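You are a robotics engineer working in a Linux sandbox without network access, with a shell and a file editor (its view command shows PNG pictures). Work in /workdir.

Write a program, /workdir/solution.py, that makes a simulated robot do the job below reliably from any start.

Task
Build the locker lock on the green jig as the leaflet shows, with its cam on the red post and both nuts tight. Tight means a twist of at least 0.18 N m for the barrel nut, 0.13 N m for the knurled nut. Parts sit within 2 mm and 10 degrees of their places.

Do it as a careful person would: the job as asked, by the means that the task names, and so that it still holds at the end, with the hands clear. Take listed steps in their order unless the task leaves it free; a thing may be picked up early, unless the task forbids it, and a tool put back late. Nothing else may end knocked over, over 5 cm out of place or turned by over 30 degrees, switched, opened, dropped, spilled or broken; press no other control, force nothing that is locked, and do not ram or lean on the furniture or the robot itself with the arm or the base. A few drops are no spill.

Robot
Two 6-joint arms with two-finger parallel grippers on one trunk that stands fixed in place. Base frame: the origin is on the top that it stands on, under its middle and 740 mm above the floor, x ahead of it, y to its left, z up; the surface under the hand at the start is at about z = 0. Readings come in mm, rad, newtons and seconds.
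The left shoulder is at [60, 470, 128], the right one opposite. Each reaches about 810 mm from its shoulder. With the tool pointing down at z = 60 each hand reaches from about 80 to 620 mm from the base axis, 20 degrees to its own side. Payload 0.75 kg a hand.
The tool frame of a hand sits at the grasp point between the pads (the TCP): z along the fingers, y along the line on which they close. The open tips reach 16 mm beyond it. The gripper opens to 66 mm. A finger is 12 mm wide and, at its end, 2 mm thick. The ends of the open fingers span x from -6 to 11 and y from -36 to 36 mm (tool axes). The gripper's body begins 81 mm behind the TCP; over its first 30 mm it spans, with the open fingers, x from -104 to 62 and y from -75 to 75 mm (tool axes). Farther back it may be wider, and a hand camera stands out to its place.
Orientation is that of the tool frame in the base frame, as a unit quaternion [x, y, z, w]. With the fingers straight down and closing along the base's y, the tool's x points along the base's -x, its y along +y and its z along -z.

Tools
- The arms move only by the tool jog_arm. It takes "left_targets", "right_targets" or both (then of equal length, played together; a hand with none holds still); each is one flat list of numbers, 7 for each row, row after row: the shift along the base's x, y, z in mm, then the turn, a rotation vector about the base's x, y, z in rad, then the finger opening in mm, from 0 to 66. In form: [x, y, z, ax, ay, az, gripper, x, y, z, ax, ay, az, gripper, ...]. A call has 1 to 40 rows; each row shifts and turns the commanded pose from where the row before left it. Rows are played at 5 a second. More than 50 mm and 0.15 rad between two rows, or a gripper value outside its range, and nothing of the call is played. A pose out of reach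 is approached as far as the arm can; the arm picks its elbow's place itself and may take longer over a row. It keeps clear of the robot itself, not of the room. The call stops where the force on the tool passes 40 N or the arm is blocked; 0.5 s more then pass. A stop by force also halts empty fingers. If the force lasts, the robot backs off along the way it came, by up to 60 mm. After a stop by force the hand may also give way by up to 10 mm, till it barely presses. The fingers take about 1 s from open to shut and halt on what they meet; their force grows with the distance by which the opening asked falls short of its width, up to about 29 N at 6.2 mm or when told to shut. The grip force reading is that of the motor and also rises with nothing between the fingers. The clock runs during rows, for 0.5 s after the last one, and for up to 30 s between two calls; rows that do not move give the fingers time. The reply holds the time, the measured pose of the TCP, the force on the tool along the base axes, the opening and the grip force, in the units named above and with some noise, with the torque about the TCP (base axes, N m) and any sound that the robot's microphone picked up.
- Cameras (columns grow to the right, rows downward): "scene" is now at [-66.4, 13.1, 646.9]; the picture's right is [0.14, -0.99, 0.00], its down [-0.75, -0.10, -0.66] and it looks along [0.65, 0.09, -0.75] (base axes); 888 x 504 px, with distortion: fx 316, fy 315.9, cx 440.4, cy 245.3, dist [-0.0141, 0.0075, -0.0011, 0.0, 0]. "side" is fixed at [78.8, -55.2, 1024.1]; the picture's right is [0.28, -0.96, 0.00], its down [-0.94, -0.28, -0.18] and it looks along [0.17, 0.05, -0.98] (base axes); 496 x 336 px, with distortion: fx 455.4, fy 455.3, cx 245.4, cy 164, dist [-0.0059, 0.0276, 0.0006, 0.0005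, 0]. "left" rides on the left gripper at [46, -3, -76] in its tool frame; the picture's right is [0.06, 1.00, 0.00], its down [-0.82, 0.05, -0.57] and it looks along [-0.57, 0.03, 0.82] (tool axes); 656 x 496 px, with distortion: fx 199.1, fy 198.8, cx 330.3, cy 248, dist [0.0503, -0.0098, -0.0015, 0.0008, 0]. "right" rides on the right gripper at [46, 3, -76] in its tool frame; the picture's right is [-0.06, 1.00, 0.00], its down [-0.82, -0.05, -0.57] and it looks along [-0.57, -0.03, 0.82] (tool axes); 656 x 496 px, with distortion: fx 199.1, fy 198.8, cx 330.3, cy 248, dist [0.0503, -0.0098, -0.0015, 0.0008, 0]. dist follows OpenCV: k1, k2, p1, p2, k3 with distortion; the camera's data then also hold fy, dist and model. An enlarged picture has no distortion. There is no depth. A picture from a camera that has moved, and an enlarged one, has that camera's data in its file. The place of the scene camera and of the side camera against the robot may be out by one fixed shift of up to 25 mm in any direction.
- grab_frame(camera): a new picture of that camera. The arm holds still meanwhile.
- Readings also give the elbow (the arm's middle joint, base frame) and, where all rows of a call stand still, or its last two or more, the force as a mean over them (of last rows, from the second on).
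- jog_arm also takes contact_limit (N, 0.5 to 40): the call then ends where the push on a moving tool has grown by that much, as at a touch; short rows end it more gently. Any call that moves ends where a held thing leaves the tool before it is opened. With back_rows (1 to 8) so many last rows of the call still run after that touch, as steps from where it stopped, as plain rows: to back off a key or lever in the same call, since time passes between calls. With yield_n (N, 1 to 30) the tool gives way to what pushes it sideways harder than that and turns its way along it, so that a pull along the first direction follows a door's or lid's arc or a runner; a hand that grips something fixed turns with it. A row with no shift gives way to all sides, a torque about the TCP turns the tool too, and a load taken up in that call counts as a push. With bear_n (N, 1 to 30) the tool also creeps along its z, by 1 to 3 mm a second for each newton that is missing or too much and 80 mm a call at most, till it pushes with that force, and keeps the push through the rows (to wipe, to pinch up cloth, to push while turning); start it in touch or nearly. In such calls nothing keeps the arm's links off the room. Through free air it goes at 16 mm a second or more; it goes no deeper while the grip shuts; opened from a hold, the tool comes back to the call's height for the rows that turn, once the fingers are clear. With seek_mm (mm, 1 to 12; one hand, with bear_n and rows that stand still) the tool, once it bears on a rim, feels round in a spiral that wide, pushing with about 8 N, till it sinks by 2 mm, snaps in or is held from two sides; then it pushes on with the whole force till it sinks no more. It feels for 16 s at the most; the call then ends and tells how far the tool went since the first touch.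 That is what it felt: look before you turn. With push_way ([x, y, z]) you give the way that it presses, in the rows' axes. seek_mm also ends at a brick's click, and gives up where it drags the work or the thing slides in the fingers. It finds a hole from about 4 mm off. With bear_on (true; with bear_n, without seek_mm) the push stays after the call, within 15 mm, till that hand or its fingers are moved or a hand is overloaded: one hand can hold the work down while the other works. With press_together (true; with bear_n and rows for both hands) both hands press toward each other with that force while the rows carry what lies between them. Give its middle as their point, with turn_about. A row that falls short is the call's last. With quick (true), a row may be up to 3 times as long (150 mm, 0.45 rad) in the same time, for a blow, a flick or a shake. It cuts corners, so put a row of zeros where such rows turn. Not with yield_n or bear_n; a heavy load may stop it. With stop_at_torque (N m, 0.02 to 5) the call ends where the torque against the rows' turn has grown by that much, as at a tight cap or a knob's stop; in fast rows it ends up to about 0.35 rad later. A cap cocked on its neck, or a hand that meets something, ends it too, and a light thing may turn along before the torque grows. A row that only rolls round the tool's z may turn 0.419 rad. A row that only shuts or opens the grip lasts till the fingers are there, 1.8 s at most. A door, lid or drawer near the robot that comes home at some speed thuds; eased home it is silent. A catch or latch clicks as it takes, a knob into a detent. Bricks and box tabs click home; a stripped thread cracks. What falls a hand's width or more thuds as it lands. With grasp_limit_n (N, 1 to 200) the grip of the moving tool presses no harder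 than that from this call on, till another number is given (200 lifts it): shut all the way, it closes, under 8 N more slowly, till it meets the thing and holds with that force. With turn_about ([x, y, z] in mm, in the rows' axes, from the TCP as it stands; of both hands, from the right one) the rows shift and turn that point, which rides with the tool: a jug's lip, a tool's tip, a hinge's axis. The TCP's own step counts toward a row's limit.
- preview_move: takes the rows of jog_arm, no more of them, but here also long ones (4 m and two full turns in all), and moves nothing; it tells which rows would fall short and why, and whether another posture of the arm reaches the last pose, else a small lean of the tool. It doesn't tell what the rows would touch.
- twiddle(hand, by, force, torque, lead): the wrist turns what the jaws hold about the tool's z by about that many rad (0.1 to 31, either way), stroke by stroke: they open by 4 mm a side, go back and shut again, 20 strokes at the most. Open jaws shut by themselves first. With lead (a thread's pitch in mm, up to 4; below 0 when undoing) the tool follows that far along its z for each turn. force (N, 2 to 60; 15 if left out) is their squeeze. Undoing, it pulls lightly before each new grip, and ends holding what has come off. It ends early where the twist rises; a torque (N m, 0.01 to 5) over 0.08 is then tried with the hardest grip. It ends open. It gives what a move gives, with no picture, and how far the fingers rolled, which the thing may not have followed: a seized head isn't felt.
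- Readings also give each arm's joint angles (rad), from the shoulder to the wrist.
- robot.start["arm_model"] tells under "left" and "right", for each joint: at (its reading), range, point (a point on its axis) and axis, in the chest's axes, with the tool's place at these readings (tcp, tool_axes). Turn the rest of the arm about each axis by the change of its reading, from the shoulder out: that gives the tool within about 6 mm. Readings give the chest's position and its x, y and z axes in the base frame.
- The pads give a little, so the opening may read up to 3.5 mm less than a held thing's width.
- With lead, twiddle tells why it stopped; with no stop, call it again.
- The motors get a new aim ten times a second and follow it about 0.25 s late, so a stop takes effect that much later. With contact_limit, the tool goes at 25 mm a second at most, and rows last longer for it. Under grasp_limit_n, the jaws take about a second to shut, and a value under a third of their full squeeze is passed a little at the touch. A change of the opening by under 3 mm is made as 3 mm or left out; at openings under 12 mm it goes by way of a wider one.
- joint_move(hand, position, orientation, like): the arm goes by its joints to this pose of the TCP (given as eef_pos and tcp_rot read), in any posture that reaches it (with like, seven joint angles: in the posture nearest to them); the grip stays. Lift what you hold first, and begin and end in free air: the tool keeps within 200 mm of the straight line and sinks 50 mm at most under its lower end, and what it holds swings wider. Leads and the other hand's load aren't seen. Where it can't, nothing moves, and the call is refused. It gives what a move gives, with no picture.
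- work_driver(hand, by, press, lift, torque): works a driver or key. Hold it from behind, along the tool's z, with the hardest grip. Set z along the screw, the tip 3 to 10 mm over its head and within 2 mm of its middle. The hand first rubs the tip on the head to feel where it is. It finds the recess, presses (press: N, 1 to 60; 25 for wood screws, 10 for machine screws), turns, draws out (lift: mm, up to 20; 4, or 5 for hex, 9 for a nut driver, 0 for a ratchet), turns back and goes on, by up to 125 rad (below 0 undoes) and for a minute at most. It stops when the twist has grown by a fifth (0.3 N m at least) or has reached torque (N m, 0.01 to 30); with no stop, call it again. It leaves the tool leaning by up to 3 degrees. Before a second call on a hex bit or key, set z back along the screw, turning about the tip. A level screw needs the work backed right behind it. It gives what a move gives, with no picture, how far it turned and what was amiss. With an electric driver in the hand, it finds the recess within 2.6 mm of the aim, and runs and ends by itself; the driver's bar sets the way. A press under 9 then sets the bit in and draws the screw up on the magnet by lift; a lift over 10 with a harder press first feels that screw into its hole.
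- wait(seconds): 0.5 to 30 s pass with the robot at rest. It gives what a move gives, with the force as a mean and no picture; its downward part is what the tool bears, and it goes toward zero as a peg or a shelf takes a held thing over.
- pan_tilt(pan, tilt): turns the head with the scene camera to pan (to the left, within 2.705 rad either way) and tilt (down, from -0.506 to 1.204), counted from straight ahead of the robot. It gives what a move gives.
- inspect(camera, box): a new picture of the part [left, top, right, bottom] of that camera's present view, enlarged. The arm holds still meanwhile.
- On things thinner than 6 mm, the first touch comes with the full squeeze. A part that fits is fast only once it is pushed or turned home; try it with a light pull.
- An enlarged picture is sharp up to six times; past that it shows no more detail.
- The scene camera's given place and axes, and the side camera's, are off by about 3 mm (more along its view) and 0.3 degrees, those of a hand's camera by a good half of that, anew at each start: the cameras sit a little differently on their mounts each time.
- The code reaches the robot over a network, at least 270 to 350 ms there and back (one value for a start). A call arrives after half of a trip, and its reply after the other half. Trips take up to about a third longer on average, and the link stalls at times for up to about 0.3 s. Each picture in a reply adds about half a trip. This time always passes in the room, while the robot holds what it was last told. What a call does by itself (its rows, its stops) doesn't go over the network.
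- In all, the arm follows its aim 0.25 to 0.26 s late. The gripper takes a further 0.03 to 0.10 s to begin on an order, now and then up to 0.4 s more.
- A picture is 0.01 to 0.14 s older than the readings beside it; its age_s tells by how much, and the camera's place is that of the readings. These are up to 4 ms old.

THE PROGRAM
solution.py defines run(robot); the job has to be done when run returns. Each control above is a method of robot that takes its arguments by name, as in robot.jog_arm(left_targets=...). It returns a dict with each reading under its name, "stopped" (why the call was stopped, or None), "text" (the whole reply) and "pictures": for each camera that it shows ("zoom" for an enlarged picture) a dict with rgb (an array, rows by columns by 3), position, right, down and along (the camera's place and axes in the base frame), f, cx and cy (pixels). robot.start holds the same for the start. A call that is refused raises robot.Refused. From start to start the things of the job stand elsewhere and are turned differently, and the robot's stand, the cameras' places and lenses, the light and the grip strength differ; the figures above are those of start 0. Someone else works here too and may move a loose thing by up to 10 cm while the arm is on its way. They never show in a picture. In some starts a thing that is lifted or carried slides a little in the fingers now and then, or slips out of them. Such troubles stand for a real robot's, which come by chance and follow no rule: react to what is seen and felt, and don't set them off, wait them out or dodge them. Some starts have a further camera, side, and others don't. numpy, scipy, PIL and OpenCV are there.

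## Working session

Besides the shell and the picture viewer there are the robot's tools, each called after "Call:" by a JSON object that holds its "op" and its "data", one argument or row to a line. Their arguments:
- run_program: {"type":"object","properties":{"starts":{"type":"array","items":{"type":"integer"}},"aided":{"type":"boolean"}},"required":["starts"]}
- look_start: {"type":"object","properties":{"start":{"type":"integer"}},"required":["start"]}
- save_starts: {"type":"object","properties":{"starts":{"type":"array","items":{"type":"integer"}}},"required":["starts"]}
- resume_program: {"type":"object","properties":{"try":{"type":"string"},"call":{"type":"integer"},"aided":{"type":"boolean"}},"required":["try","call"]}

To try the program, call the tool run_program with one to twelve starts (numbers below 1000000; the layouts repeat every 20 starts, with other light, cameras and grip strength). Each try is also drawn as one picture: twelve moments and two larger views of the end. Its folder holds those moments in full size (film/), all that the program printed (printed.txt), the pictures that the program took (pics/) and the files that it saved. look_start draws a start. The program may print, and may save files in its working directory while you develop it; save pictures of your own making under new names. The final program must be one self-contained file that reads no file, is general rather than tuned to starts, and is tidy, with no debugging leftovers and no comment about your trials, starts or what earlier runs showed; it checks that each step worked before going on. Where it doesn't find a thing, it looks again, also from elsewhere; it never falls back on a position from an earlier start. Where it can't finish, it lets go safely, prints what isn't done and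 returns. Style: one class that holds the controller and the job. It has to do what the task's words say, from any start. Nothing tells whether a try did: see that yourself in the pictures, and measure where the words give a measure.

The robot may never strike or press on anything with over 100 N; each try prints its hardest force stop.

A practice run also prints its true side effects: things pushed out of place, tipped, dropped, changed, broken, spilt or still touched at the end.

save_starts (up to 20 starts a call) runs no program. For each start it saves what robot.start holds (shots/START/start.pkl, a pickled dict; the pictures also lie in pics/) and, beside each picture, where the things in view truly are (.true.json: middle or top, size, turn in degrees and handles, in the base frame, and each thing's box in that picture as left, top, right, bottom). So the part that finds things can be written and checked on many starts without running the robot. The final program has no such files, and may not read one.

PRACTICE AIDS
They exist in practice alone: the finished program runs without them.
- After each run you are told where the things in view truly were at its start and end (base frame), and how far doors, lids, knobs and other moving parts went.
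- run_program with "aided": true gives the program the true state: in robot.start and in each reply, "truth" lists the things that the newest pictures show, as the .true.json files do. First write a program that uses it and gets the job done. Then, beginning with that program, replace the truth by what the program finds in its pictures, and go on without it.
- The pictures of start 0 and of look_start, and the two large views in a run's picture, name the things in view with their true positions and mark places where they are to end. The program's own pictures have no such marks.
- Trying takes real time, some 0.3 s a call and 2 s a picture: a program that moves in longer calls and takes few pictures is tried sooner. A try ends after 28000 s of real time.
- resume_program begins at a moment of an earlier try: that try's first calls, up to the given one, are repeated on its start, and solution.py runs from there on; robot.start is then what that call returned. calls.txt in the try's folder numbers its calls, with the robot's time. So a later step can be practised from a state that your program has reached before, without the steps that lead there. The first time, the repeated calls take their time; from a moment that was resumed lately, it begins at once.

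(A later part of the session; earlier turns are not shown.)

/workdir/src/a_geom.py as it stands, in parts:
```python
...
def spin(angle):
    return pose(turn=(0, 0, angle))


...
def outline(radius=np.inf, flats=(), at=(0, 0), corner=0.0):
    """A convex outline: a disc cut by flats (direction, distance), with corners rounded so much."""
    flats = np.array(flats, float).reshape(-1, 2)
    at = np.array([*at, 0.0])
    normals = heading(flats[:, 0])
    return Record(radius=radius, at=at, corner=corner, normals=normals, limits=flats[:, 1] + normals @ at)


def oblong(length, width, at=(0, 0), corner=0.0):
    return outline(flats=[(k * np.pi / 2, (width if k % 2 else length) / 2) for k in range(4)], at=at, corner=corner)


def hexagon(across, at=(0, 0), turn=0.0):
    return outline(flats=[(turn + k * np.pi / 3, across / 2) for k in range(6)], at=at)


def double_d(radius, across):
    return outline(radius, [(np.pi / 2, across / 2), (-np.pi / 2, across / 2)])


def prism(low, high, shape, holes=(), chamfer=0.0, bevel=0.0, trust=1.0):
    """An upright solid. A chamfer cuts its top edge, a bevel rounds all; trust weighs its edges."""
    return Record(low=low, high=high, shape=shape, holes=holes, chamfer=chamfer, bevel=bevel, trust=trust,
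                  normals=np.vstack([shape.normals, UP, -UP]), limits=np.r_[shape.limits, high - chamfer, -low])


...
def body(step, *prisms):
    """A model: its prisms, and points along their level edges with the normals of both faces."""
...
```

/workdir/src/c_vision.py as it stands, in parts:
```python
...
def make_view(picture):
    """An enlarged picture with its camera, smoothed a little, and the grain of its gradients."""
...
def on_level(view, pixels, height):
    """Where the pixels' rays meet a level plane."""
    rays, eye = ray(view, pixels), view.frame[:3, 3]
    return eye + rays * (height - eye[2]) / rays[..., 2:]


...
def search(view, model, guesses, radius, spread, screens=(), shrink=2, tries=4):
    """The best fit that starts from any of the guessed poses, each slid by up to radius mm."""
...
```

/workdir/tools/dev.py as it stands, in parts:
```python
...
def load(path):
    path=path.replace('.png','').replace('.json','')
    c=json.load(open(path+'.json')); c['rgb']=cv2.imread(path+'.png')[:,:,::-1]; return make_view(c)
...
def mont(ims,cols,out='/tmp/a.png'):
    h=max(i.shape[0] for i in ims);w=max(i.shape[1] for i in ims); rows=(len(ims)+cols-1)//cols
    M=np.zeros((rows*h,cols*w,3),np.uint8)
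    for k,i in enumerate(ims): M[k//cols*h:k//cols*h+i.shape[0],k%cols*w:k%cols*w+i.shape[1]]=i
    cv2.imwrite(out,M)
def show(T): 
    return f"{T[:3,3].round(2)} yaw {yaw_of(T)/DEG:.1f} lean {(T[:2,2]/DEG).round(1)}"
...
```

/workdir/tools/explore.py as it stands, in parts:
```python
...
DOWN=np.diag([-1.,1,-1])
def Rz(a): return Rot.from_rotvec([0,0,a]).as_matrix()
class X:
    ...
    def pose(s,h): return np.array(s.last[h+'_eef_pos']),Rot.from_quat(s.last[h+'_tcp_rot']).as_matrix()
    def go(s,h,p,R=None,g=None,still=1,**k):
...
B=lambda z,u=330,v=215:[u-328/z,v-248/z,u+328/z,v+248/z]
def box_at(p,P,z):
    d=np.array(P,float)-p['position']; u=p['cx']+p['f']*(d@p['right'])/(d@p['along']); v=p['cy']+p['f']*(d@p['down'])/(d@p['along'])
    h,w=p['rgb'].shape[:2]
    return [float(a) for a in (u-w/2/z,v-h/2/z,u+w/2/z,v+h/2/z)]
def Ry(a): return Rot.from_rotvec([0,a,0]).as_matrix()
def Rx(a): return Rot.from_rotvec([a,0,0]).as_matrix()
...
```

View /tmp/a.png

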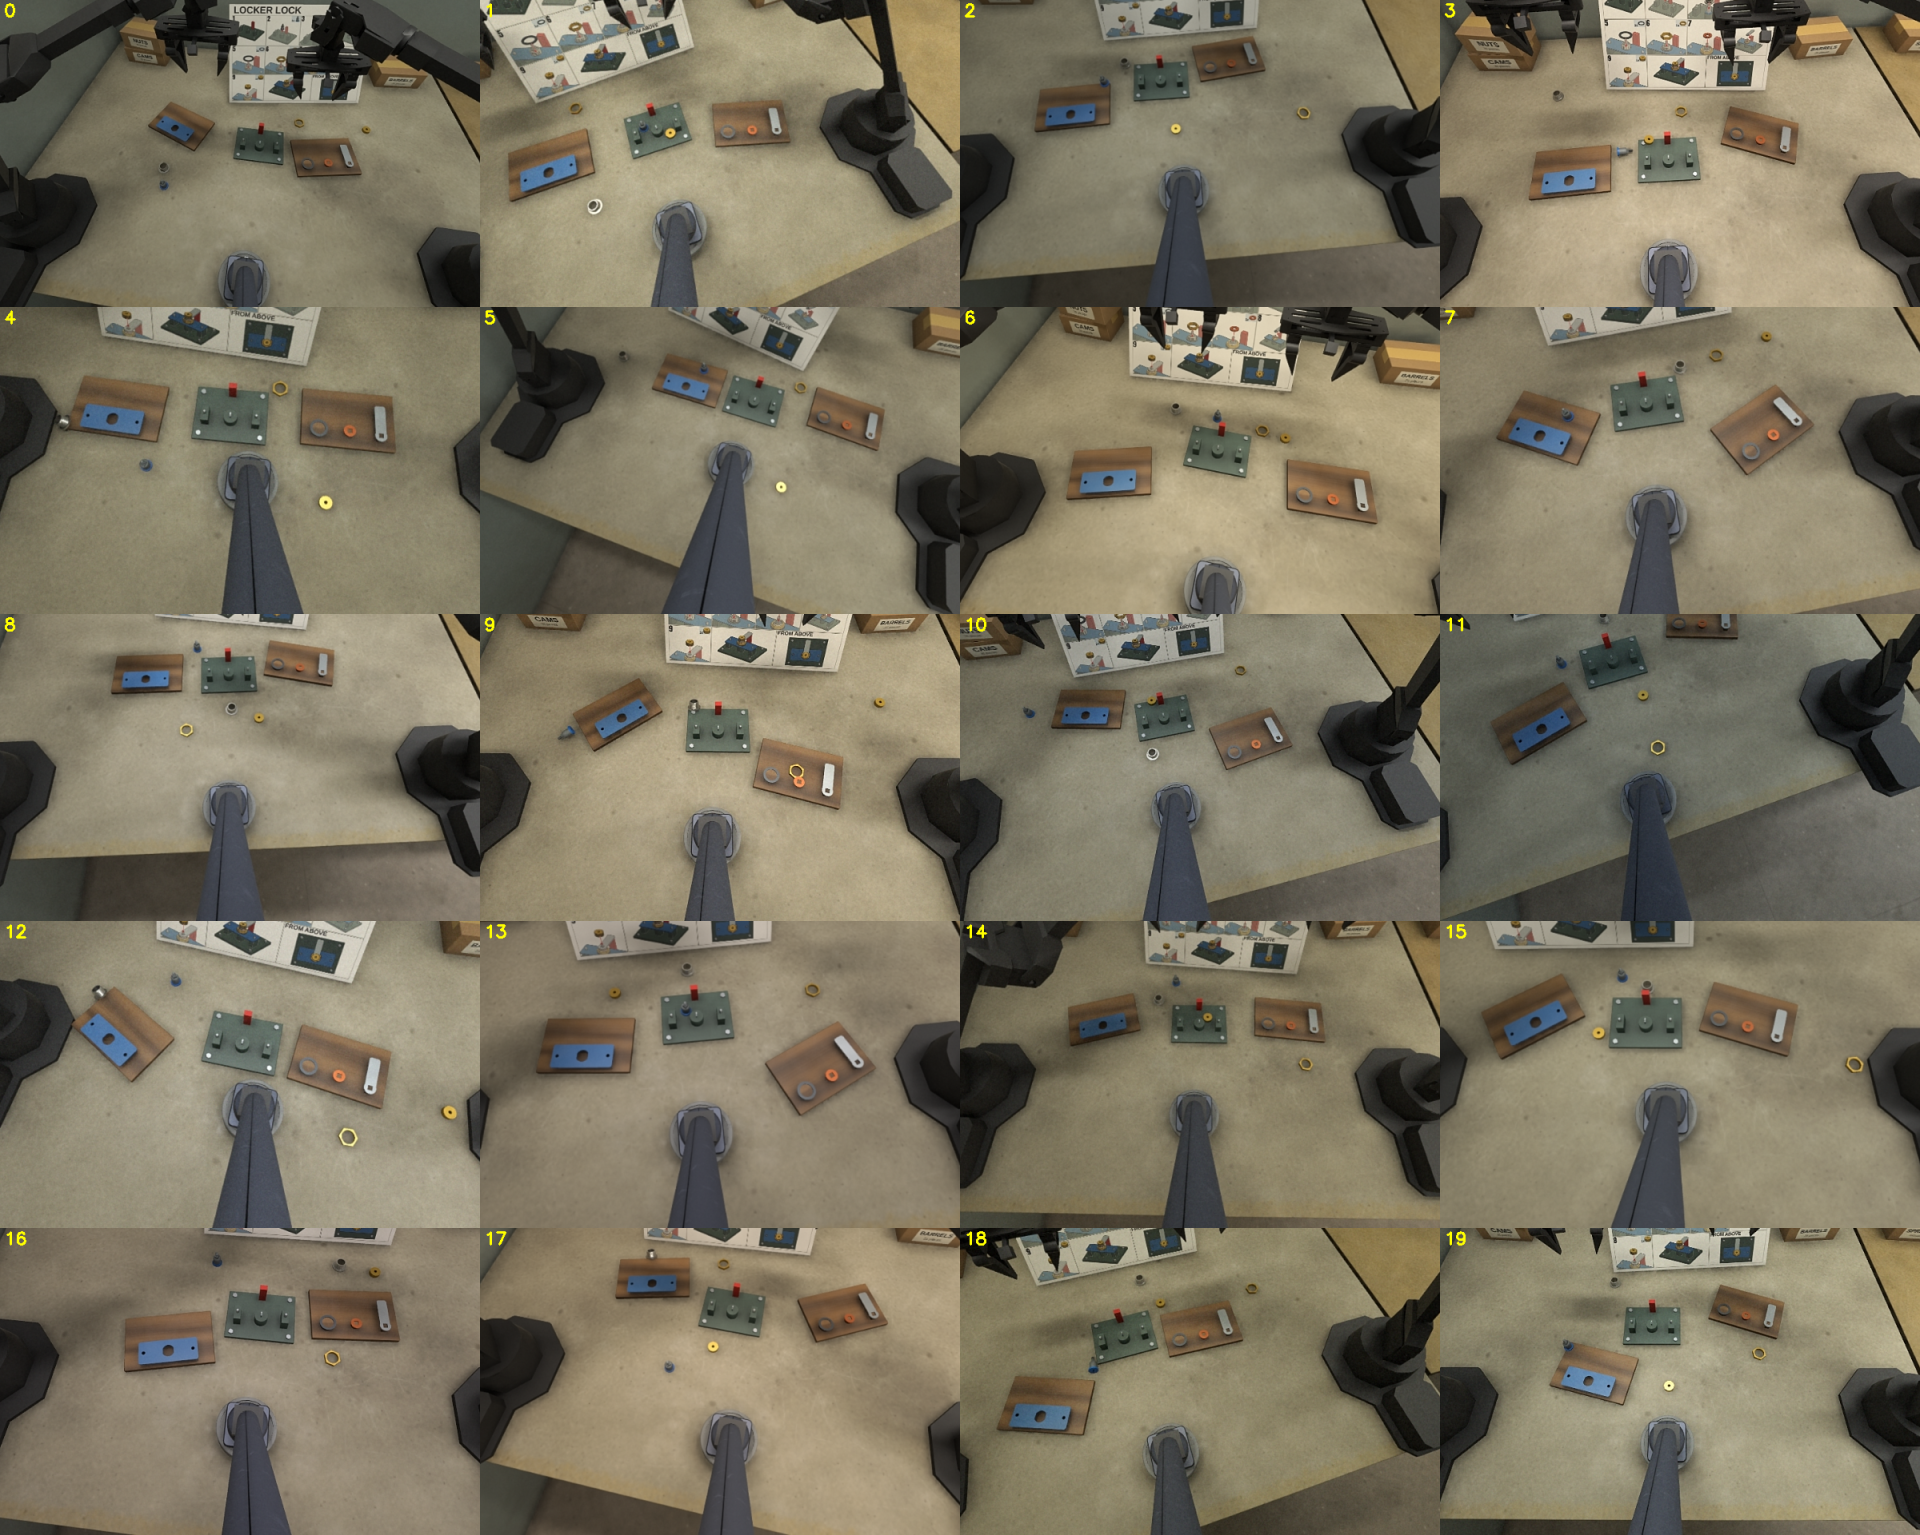

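```bash
cd /workdir/tools; cat > t1.py <<'E'
from dev import *
s=pickle.load(open('../shots/0/start.pkl','rb'))
print({k:v for k,v in s.items() if k not in('pictures','text')})
print(s['text'])
ims=[]
for n in (0,1,9,11,16,4):
    v=load(f'../shots/{n}/pics/000_scene'); L=np.log(v.image+6); t=np.median(L[250:,250:650].reshape(-1,3),0); L-=t
    u=L[...,0]-L[...,1]; w=L[...,2]-L[...,1]
    im=np.clip(128+np.dstack([w*250,-(u+w)*125,u*250]),0,255).astype(np.uint8)
    ims.append(im[120:,150:750])
mont(ims,3)
E
python t1.py
```

```text
{'stopped': None, 'clock': 0.0, 'left_eef_pos': [328.4, 134.8, 278.9], 'left_tcp_rot': [0.0, 1.0, 0.005, -0.004], 'left_force': [-1.4, -0.2, -0.4], 'left_wrist_torque': [0.03, -0.03, -0.01], 'left_grip_width': 66.0, 'left_grasp_force': 0.2, 'left_joint angles': [0.895, 0.29, 0.0, 1.009, 0.0, 1.855, 0.894], 'left_elbow': [149.1, 357.9, 397.9], 'right_eef_pos': [334.1, -117.5, 230.3], 'right_tcp_rot': [0.0, 1.0, -0.003, -0.004], 'right_force': [-0.7, 0.3, -0.1], 'right_wrist_torque': [-0.01, 0.02, 0.02], 'right_grip_width': 66.0, 'right_grasp_force': 0.0, 'right_joint angles': [0.909, 0.319, 0.0, 1.133, 0.002, 1.7, 0.909], 'right_elbow': [153.0, -351.0, 393.9], 'chest position': [0.0, 0.1, 128.1], 'chest axes': [[1.0, 0.0004, 0.0], [-0.0004, 1.0, 0.0], [0.0, 0.0, 1.0]], 'head pan, tilt': [0.14, 0.852], 'arm_model': {'left': {'at': [0.89605, 0.29042, 0.0, 1.00932, -0.00017, 1.85546, 0.89396], 'range': [[-3.05433, 3.05433], [-1.81514, 1.22173], [0.0, 0.0], [0.03491, 3.10669], [-3.05433, 3.05433], [-1.8326, 2.19911], [-3.05433, 3.05433]], 'point': [[60.0, 470.0, -48.0], [60.0, 470.0, 0.0], [60.0, 470.0, 0.0], [149.3, 358.4, 270.4], [269.7, 207.9, 324.0], [329.9, 132.6, 350.7], [329.0, 133.8, 246.0]], 'axis': [[0.0, 0.0, -1.0], [0.7809, 0.6246, 0.0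], [0.0, 0.0, 0.0], [0.7809, 0.6246, 0.0], [-0.6018, 0.7524, -0.2677], [0.7809, 0.6247, 0.0002], [0.0084, -0.0108, 0.9999]], 'slides': [False, False, False, False, False, False, False], 'tcp': [328.3, 134.8, 151.0], 'tool_axes': [[-1.0, 0.0012, 0.0076], [0.0013, 0.9999, 0.0107], [-0.0076, 0.0108, -0.9999]]}, 'right': {'at': [0.90914, 0.31922, 0.0, 1.13185, 0.00209, 1.70082, 0.90879], 'range': [[-3.05433, 3.05433], [-1.81514, 1.22173], [0.0, 0.0], [0.03491, 3.10669], [-3.05433, 3.05433], [-1.8326, 2.19911], [-3.05433, 3.05433]], 'point': [[60.0, -470.0, -48.0], [60.0, -470.0, 0.0], [60.0, -470.0, 0.0], [152.6, -351.1, 266.2], [274.6, -194.4, 290.1], [335.6, -116.1, 302.0], [334.8, -116.8, 197.3]], 'axis': [[0.0, 0.0, 1.0], [-0.7889, 0.6145, 0.0], [0.0, 0.0, 0.0], [-0.7889, 0.6145, 0.0], [0.6101, 0.7833, 0.1194], [-0.7891, 0.6143, 0.0021], [-0.008, -0.0068, -0.9999]], 'slides': [False, False, False, False, False, False, False], 'tcp': [334.1, -117.5, 102.3], 'tool_axes': [[-1.0, 0.0002, 0.0072], [0.0002, 1.0, -0.0068], [-0.0072, -0.0068, -1.0]]}}}
clock: 0.0
left_eef_pos: [328.4, 134.8, 278.9]
left_tcp_rot: [0.0, 1.0, 0.005, -0.004]
left_force: [-1.4, -0.2, -0.4]
left_wrist_torque: [0.03, -0.03, -0.01]
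left_grip_width: 66.0
left_grasp_force: 0.2
left_joint angles: [0.895, 0.29, 0.0, 1.009, 0.0, 1.855, 0.894]
left_elbow: [149.1, 357.9, 397.9]
right_eef_pos: [334.1, -117.5, 230.3]
right_tcp_rot: [0.0, 1.0, -0.003, -0.004]
right_force: [-0.7, 0.3, -0.1]
right_wrist_torque: [-0.01, 0.02, 0.02]
right_grip_width: 66.0
right_grasp_force: 0.0
right_joint angles: [0.909, 0.319, 0.0, 1.133, 0.002, 1.7, 0.909]
right_elbow: [153.0, -351.0, 393.9]
chest position: [0.0, 0.1, 128.1]
chest axes: [[1.0, 0.0004, 0.0], [-0.0004, 1.0, 0.0], [0.0, 0.0, 1.0]]
head pan, tilt: [0.14, 0.852]
```

View /tmp/a.png

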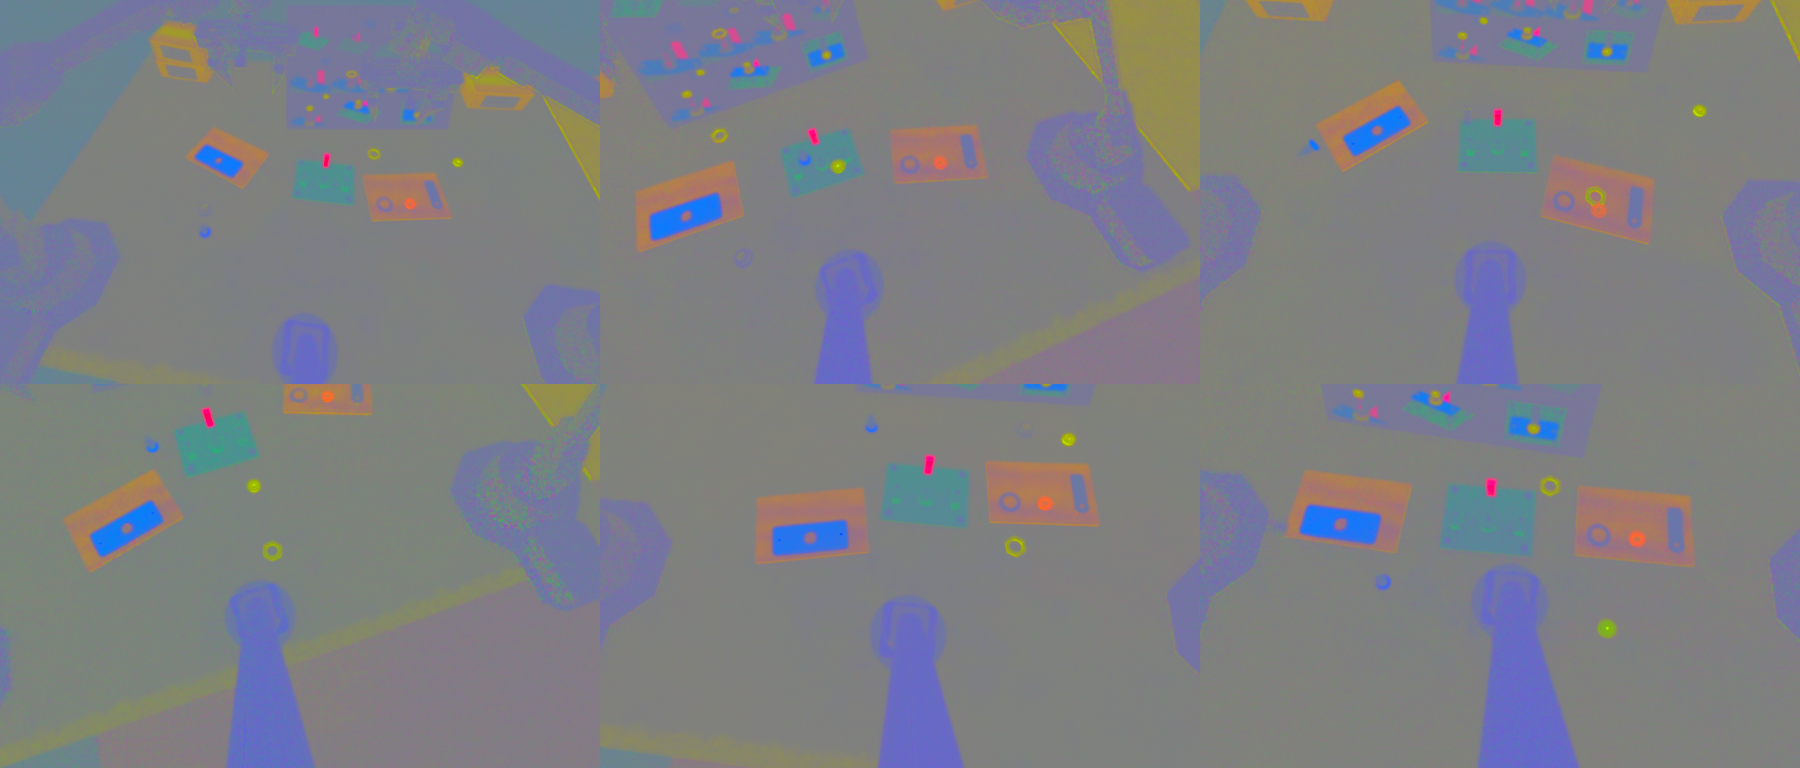

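```bash
cd /workdir/tools; cat > t1.py <<'E'
from dev import *
R={}
for n in range(20):
    v=load(f'../shots/{n}/pics/000_scene'); L=np.log(v.image+6); t=np.median(L[250:,250:650].reshape(-1,3),0); L-=t
    C=np.dstack([L[...,0]-L[...,1],L[...,2]-L[...,1],L[...,1]])
    T=json.load(open(glob.glob(f'../shots/{n}/pics/*scene*.true.json')[0]))['things']
    for th in T:
        l,t_,r,b=th['box']; c=C[max(t_,0):b+1,max(l,0):r+1].reshape(-1,3)
        key={'locker plug':c[:,1]-c[:,0],'door plate':c[:,1]-c[:,0],'large washer':c[:,1],'locking cam':c[:,1],'drive washer':c[:,0],'barrel nut':-c[:,1],'knurled nut':-c[:,1],'washer board':c[:,0],'leaflet':c[:,2],'threaded barrel':c[:,1]}.get(th['name'])
        if key is None: continue
        k=key>np.quantile(key,.85 if th['name'] not in('washer board','leaflet') else .5); R.setdefault(th['name'],[]).append(np.median(c[k],0))
    m=(np.hypot(C[...,0]+.3,C[...,1]-.1)<.1).astype(np.uint8); m[:100]=0; m[:,:300]=0; m[:,600:]=0
    k,lab,st,ce=cv2.connectedComponentsWithStats(m); i=1+st[1:,4].argmax(); R.setdefault('jig',[]).append(np.median(C[lab==i],0))
    x,y=ce[i].astype(int); c=C[y-50:y,x-40:x+40].reshape(-1,3); R.setdefault('post',[]).append(np.median(c[np.argsort(-c[:,0])[:40]],0))
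    print(n,on_level(v,ce[i],8).round(),v.frame[:3,3].round(),[ (th['centre'],th['yaw'],th['size']) for th in T if th['name']=='leaflet'],[pickle.load(open(f'../shots/{n}/start.pkl','rb'))[h+'_eef_pos'] for h in('left','right')])
for k,a in R.items(): print(k,np.median(a,0),np.min(a,0),np.max(a,0))
E
python t1.py
```

```text
0 [315. -10.   8.] [-66.  13. 647.] [([594.0, -98.0, 133.0], -82.0, [420.0, 193.0, 265.0])] [[328.4, 134.8, 278.9], [334.1, -117.5, 230.3]]
1 [503. -96.   8.] [-86. -27. 630.] [([507.0, 51.0, 133.0], -84.0, [420.0, 193.0, 265.0])] [[331.1, 255.9, 231.3], [348.7, -62.0, 228.8]]
2 [277.  45.   8.] [-86.  -6. 626.] [([515.0, -16.0, 133.0], -88.0, [420.0, 193.0, 265.0])] [[309.6, 172.6, 290.4], [330.8, -126.3, 229.5]]
3 [ 442. -191.    8.] [-72.  -5. 639.] [([517.0, -72.0, 133.0], -94.0, [420.0, 193.0, 265.0])] [[306.5, 178.3, 291.6], [315.2, -161.3, 230.8]]
4 [108.  29.   8.] [-95.   6. 619.] [([353.0, 105.0, 133.0], -94.0, [420.0, 193.0, 265.0])] [[282.8, 348.6, 322.9], [396.1, -470.7, 204.3]]
5 [164.  -1.   8.] [-98.  20. 619.] [([430.0, 77.0, 133.0], -101.0, [420.0, 193.0, 265.0])] [[275.1, 93.3, 284.6], [364.9, -204.4, 230.4]]
6 [523. -24.   8.] [-73.  20. 640.] [([560.0, 106.0, 133.0], -85.0, [420.0, 193.0, 265.0])] [[330.1, 129.8, 257.5], [340.5, -98.0, 229.3]]
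7 [217.  -3.   8.] [-88. -12. 625.] [([508.0, -19.0, 133.0], -87.0, [420.0, 193.0, 265.0])] [[345.2, 79.8, 229.3], [329.4, -130.4, 230.5]]
8 [378.  37.   8.] [-86.  -3. 626.] [([591.0, -34.0, 133.0], -99.0, [420.0, 193.0, 265.0])] [[360.5, 212.8, 230.3], [280.8, -70.7, 267.1]]
9 [ 419. -197.    8.] [-82.   1. 629.] [([493.0, -96.0, 133.0], -93.0, [420.0, 193.0, 265.0])] [[310.3, 171.1, 285.5], [333.8, -118.3, 230.1]]
10 [229. -11.   8.] [-86. -16. 627.] [([490.0, -3.0, 133.0], -91.0, [420.0, 193.0, 265.0])] [[319.1, 154.1, 230.3], [271.5, -101.9, 284.6]]
11 [322. -11.   8.] [-95. -21. 621.] [([615.0, -17.0, 133.0], -88.0, [420.0, 193.0, 265.0])] [[318.4, 154.9, 230.8], [322.0, -148.1, 263.6]]
12 [113. -10.   8.] [-93.  14. 622.] [([403.0, 55.0, 133.0], -93.0, [420.0, 193.0, 265.0])] [[404.5, 358.2, 261.5], [395.9, -469.9, 204.4]]
13 [211. -10.   8.] [-88.  -8. 625.] [([486.0, 24.0, 133.0], -89.0, [420.0, 193.0, 265.0])] [[350.9, 51.7, 229.0], [303.9, -287.9, 344.2]]
14 [217. -12.   8.] [-85.   1. 627.] [([493.0, -76.0, 133.0], -94.0, [420.0, 193.0, 265.0])] [[289.2, 31.4, 270.5], [335.1, -249.6, 231.4]]
15 [180.  93.   8.] [-90.  -0. 622.] [([443.0, 158.0, 133.0], -89.0, [420.0, 193.0, 265.0])] [[348.5, 66.7, 228.7], [304.0, -181.9, 295.5]]
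16 [225. -23.   8.] [-88.   7. 624.] [([525.0, -75.0, 133.0], -88.0, [420.0, 193.0, 265.0])] [[346.8, 72.5, 229.2], [300.2, -188.3, 272.1]]
17 [258.  95.   8.] [-87.  15. 626.] [([551.0, 96.0, 133.0], -86.0, [420.0, 193.0, 265.0])] [[303.3, 182.5, 284.5], [350.5, -51.5, 228.1]]
18 [265.  35.   8.] [-85. -23. 629.] [([573.0, 13.0, 133.0], -91.0, [420.0, 193.0, 265.0])] [[322.8, 146.6, 230.4], [317.7, -157.2, 230.5]]
19 [291.  95.   8.] [-81.   0. 629.] [([553.0, -51.0, 133.0], -86.0, [420.0, 193.0, 265.0])] [[313.5, 165.6, 231.2], [333.0, -120.3, 259.5]]
locker plug [-0.29  0.44 -0.73] [-0.63  0.31 -0.97] [-0.18  0.63 -0.26]
threaded barrel [-0.02  0.06 -0.25] [-0.05  0.03 -0.48] [0.03 0.13 0.35]
door plate [-0.44  0.49 -0.26] [-0.48  0.43 -0.59] [-0.36  0.52 -0.09]
large washer [-0.03  0.14 -0.39] [-0.06  0.07 -0.7 ] [ 0.01  0.17 -0.12]
drive washer [ 0.48 -0.29 -0.35] [ 0.4  -0.34 -0.76] [ 0.52 -0.24 -0.01]
locking cam [-0.08  0.17  0.18] [-0.1   0.13 -0.11] [-0.07  0.17  0.38]
barrel nut [ 0.14 -0.48 -0.41] [ 0.02 -0.57 -0.73] [ 0.17 -0.28  0.08]
knurled nut [ 0.14 -0.68 -0.26] [-0.04 -0.86 -0.85] [ 0.21 -0.23  0.62]
washer board [ 0.17 -0.11 -0.39] [ 0.13 -0.17 -0.61] [ 0.19 -0.04 -0.31]
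leaflet [-0.03  0.1   0.26] [-0.04  0.08  0.14] [-0.02  0.11  0.38]
jig [-0.23  0.04 -0.96] [-0.26  0.02 -1.33] [-0.21  0.18 -0.29]
post [ 1.04 -0.05 -1.64] [ 0.27 -0.15 -1.87] [ 1.29  0.07 -0.33]
```

```bash
cd /workdir; cat > src/b_models.py <<'E'
# ---------------------------------------------------------------- things

# The jig's origin lies on the table under its pedestal, with x toward the red post.
JIG = body(
    2.0,
    prism(0, 8, oblong(104, 136, (10, 0)), bevel=1.8),
    prism(8, 50.3, oblong(9.76, 13.71, (50, 0))),
    prism(8, 27.9, outline(12.77)),
    prism(27.9, 37, oblong(7.76, 2.4)),
    *[prism(8, 11.9, hexagon(8.8, (x, y), np.pi / 2), chamfer=0.4) for x in (-31, 51) for y in (-56, 56)],
    *[prism(8, 33.6, oblong(27.6, 13.8, (0, y))) for y in (-46, 46)],
    *[prism(33.6, 40.9, outline(2.96, at=(0, y)), bevel=0.01) for y in (-46, 46)],
    *[prism(42.89, 42.9, outline(1.78, at=(0, y))) for y in (-46, 46)])

# A part's origin is the middle of its underside, with its axes as it sits on the jig.
PLUG = body(
    0.5,
    prism(0, 3, outline(10.5)),
    prism(3, 18.9, outline(8), bevel=0.01),
    prism(3, 20.89, outline(7.23), trust=0),
    prism(20.89, 20.9, outline(7.23)),
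    prism(20.9, 25.7, oblong(8.13, 8.13)),
    prism(25.7, 35.2, outline(2.94), chamfer=0.95))
BARREL = body(
    0.6,
    prism(0, 2.7, outline(14.5), [outline(8.19)]),
    prism(2.7, 14.45, double_d(10.96, 19.6), [outline(8.19)]),
    prism(14.45, 16.9, outline(10), [outline(8.19)]))
PLATE = body(1.2, prism(0, 2.5, oblong(44, 110, corner=5),
                        [double_d(11.22, 20.18), outline(3.26, at=(0, 46)), outline(3.26, at=(0, -46))]))
WASHER = body(0.7, prism(0, 2, outline(16), [outline(11.4)]))
NUT = body(0.7, prism(0, 7, hexagon(27), [outline(11.16)]))
DRIVE = body(0.6, prism(0, 2.1, outline(10.5), [oblong(8.52, 8.52)]))
CAM = body(0.8, prism(0, 3.2, outline(10.5), [oblong(8.52, 8.52)]), prism(0, 3.2, oblong(50.8, 19.07, (30.4, 0), 4)))
KNURL = body(0.6, prism(0, 8.9, outline(10.9), [outline(3.1)]))


E
cat > tools/spy.py <<'E'
import pickle,time
class Spy:
    def __init__(s,robot):
        s._r=robot; s.start=robot.start; s.Refused=robot.Refused; s.log=[('start',{},{k:v for k,v in robot.start.items() if k!='pictures'},0)]; s.truth={t['name']:t for t in robot.start.get('truth',[])} if isinstance(robot.start.get('truth',[]),list) else robot.start['truth']; s.n=0; s.t0=time.time(); s.real=0
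    def __getattr__(s,name):
        f=getattr(s._r,name)
        def g(**k):
            t=time.time(); s.n+=1; r=f(**k); s.real+=time.time()-t
            s.log.append((name,k,{a:b for a,b in r.items() if a!='pictures'},time.time()-t))
            if isinstance(r.get('truth'),list): s.truth.update({t['name']:t for t in r['truth']})
            return r
        return g
    def save(s): pickle.dump(s.log,open('log.pkl','wb')); print('calls',s.n,'real',round(time.time()-s.t0),'in robot',round(s.real))
E
cat > solution.py <<'E'
import sys; sys.path.insert(0,'/workdir/tools')
from explore import *
from dev import *
from spy import Spy
def run(robot):
    print(time.strftime('%X'))
    robot=Spy(robot)
    try: job(robot)
    finally: robot.save(); print(time.strftime('%X'))
def job(robot):
    x=X(robot)
    for h,s in(('left',1),('right',-1)):
        x.cmd[h]=(x.cmd[h][0],x.cmd[h][1]); x.go(h,[290,440*s,220],DOWN)
    r=robot.pan_tilt(pan=0,tilt=1.1); print(r['text'][-300:],list(r['pictures']))
    p=robot.grab_frame(camera='scene')['pictures']['scene']
    Z=lambda box,cam='scene': make_view(robot.inspect(camera=cam,box=box)['pictures']['zoom'])
    v=Z([0,0,888,504]); print(v.f,v.size,p['f'])
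    v=Z([111,63,777,441])
    L=np.log(v.image+6); L-=np.median(L[200:,200:700].reshape(-1,3),0); red=cv2.GaussianBlur(L[...,0]-L[...,1],(0,0),2.5)
    post=on_level(v,cv2.minMaxLoc(red)[3],30)
    v=Z(box_at(p,post-[45,0,10],5))
    J=search(v,JIG,[pose(post)@spin(a*DEG)@pose((-50,0,-30)) for a in range(-30,31,6)],25,(20,20,20,.01,.01,.1),shrink=4); print('jig',show(J.pose),J.score)
    for n in ('locker plug','threaded barrel','door plate','drive washer','barrel nut','knurled nut'):
        try: Z(box_at(p,np.array(robot.truth[n]['centre'])+[0,0,J.pose[2,3]],6))
        except Exception as e: print(n,e)
    Z(box_at(p,np.array(robot.truth['leaflet']['centre'])-[60,0,120],2))
    c=J.pose[:3,3]*[1,1,0]
    for h,s in(('left',1),('right',-1)):
        x.go(h,c+[0,100*s,170],DOWN)
        for d,a,t,g in (((0,0,110),0,(0,0),66),((0,0,90),0,(0,0),40),((0,0,90),60,(0,0),27),((0,0,90),120,(0,0),16),((0,0,90),180,(0,0),0),((0,0,90),60,(0,0),66),((0,0,90),-60,(0,0),66),((0,0,110),0,(0,.4),66),((0,0,110),0,(-.4*s,0),66),((0,80*s,110),0,(0,0),66),((0,-60*s,110),0,(0,0),66),((0,150*s,130),90,(0,0),66)):
            x.go(h,c+d,Rx(t[0])@Ry(t[1])@Rz(-s*a*DEG)@DOWN,g,still=4)
            if 'reach' in x.last['text'] or x.last['stopped']: print(x.last['text'][-400:]); x.cmd[h]=x.pose(h)
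            Z(B(2,330,170),h)
        x.go(h,[290,440*s,220],DOWN)
E
```

```text
(no output)
```

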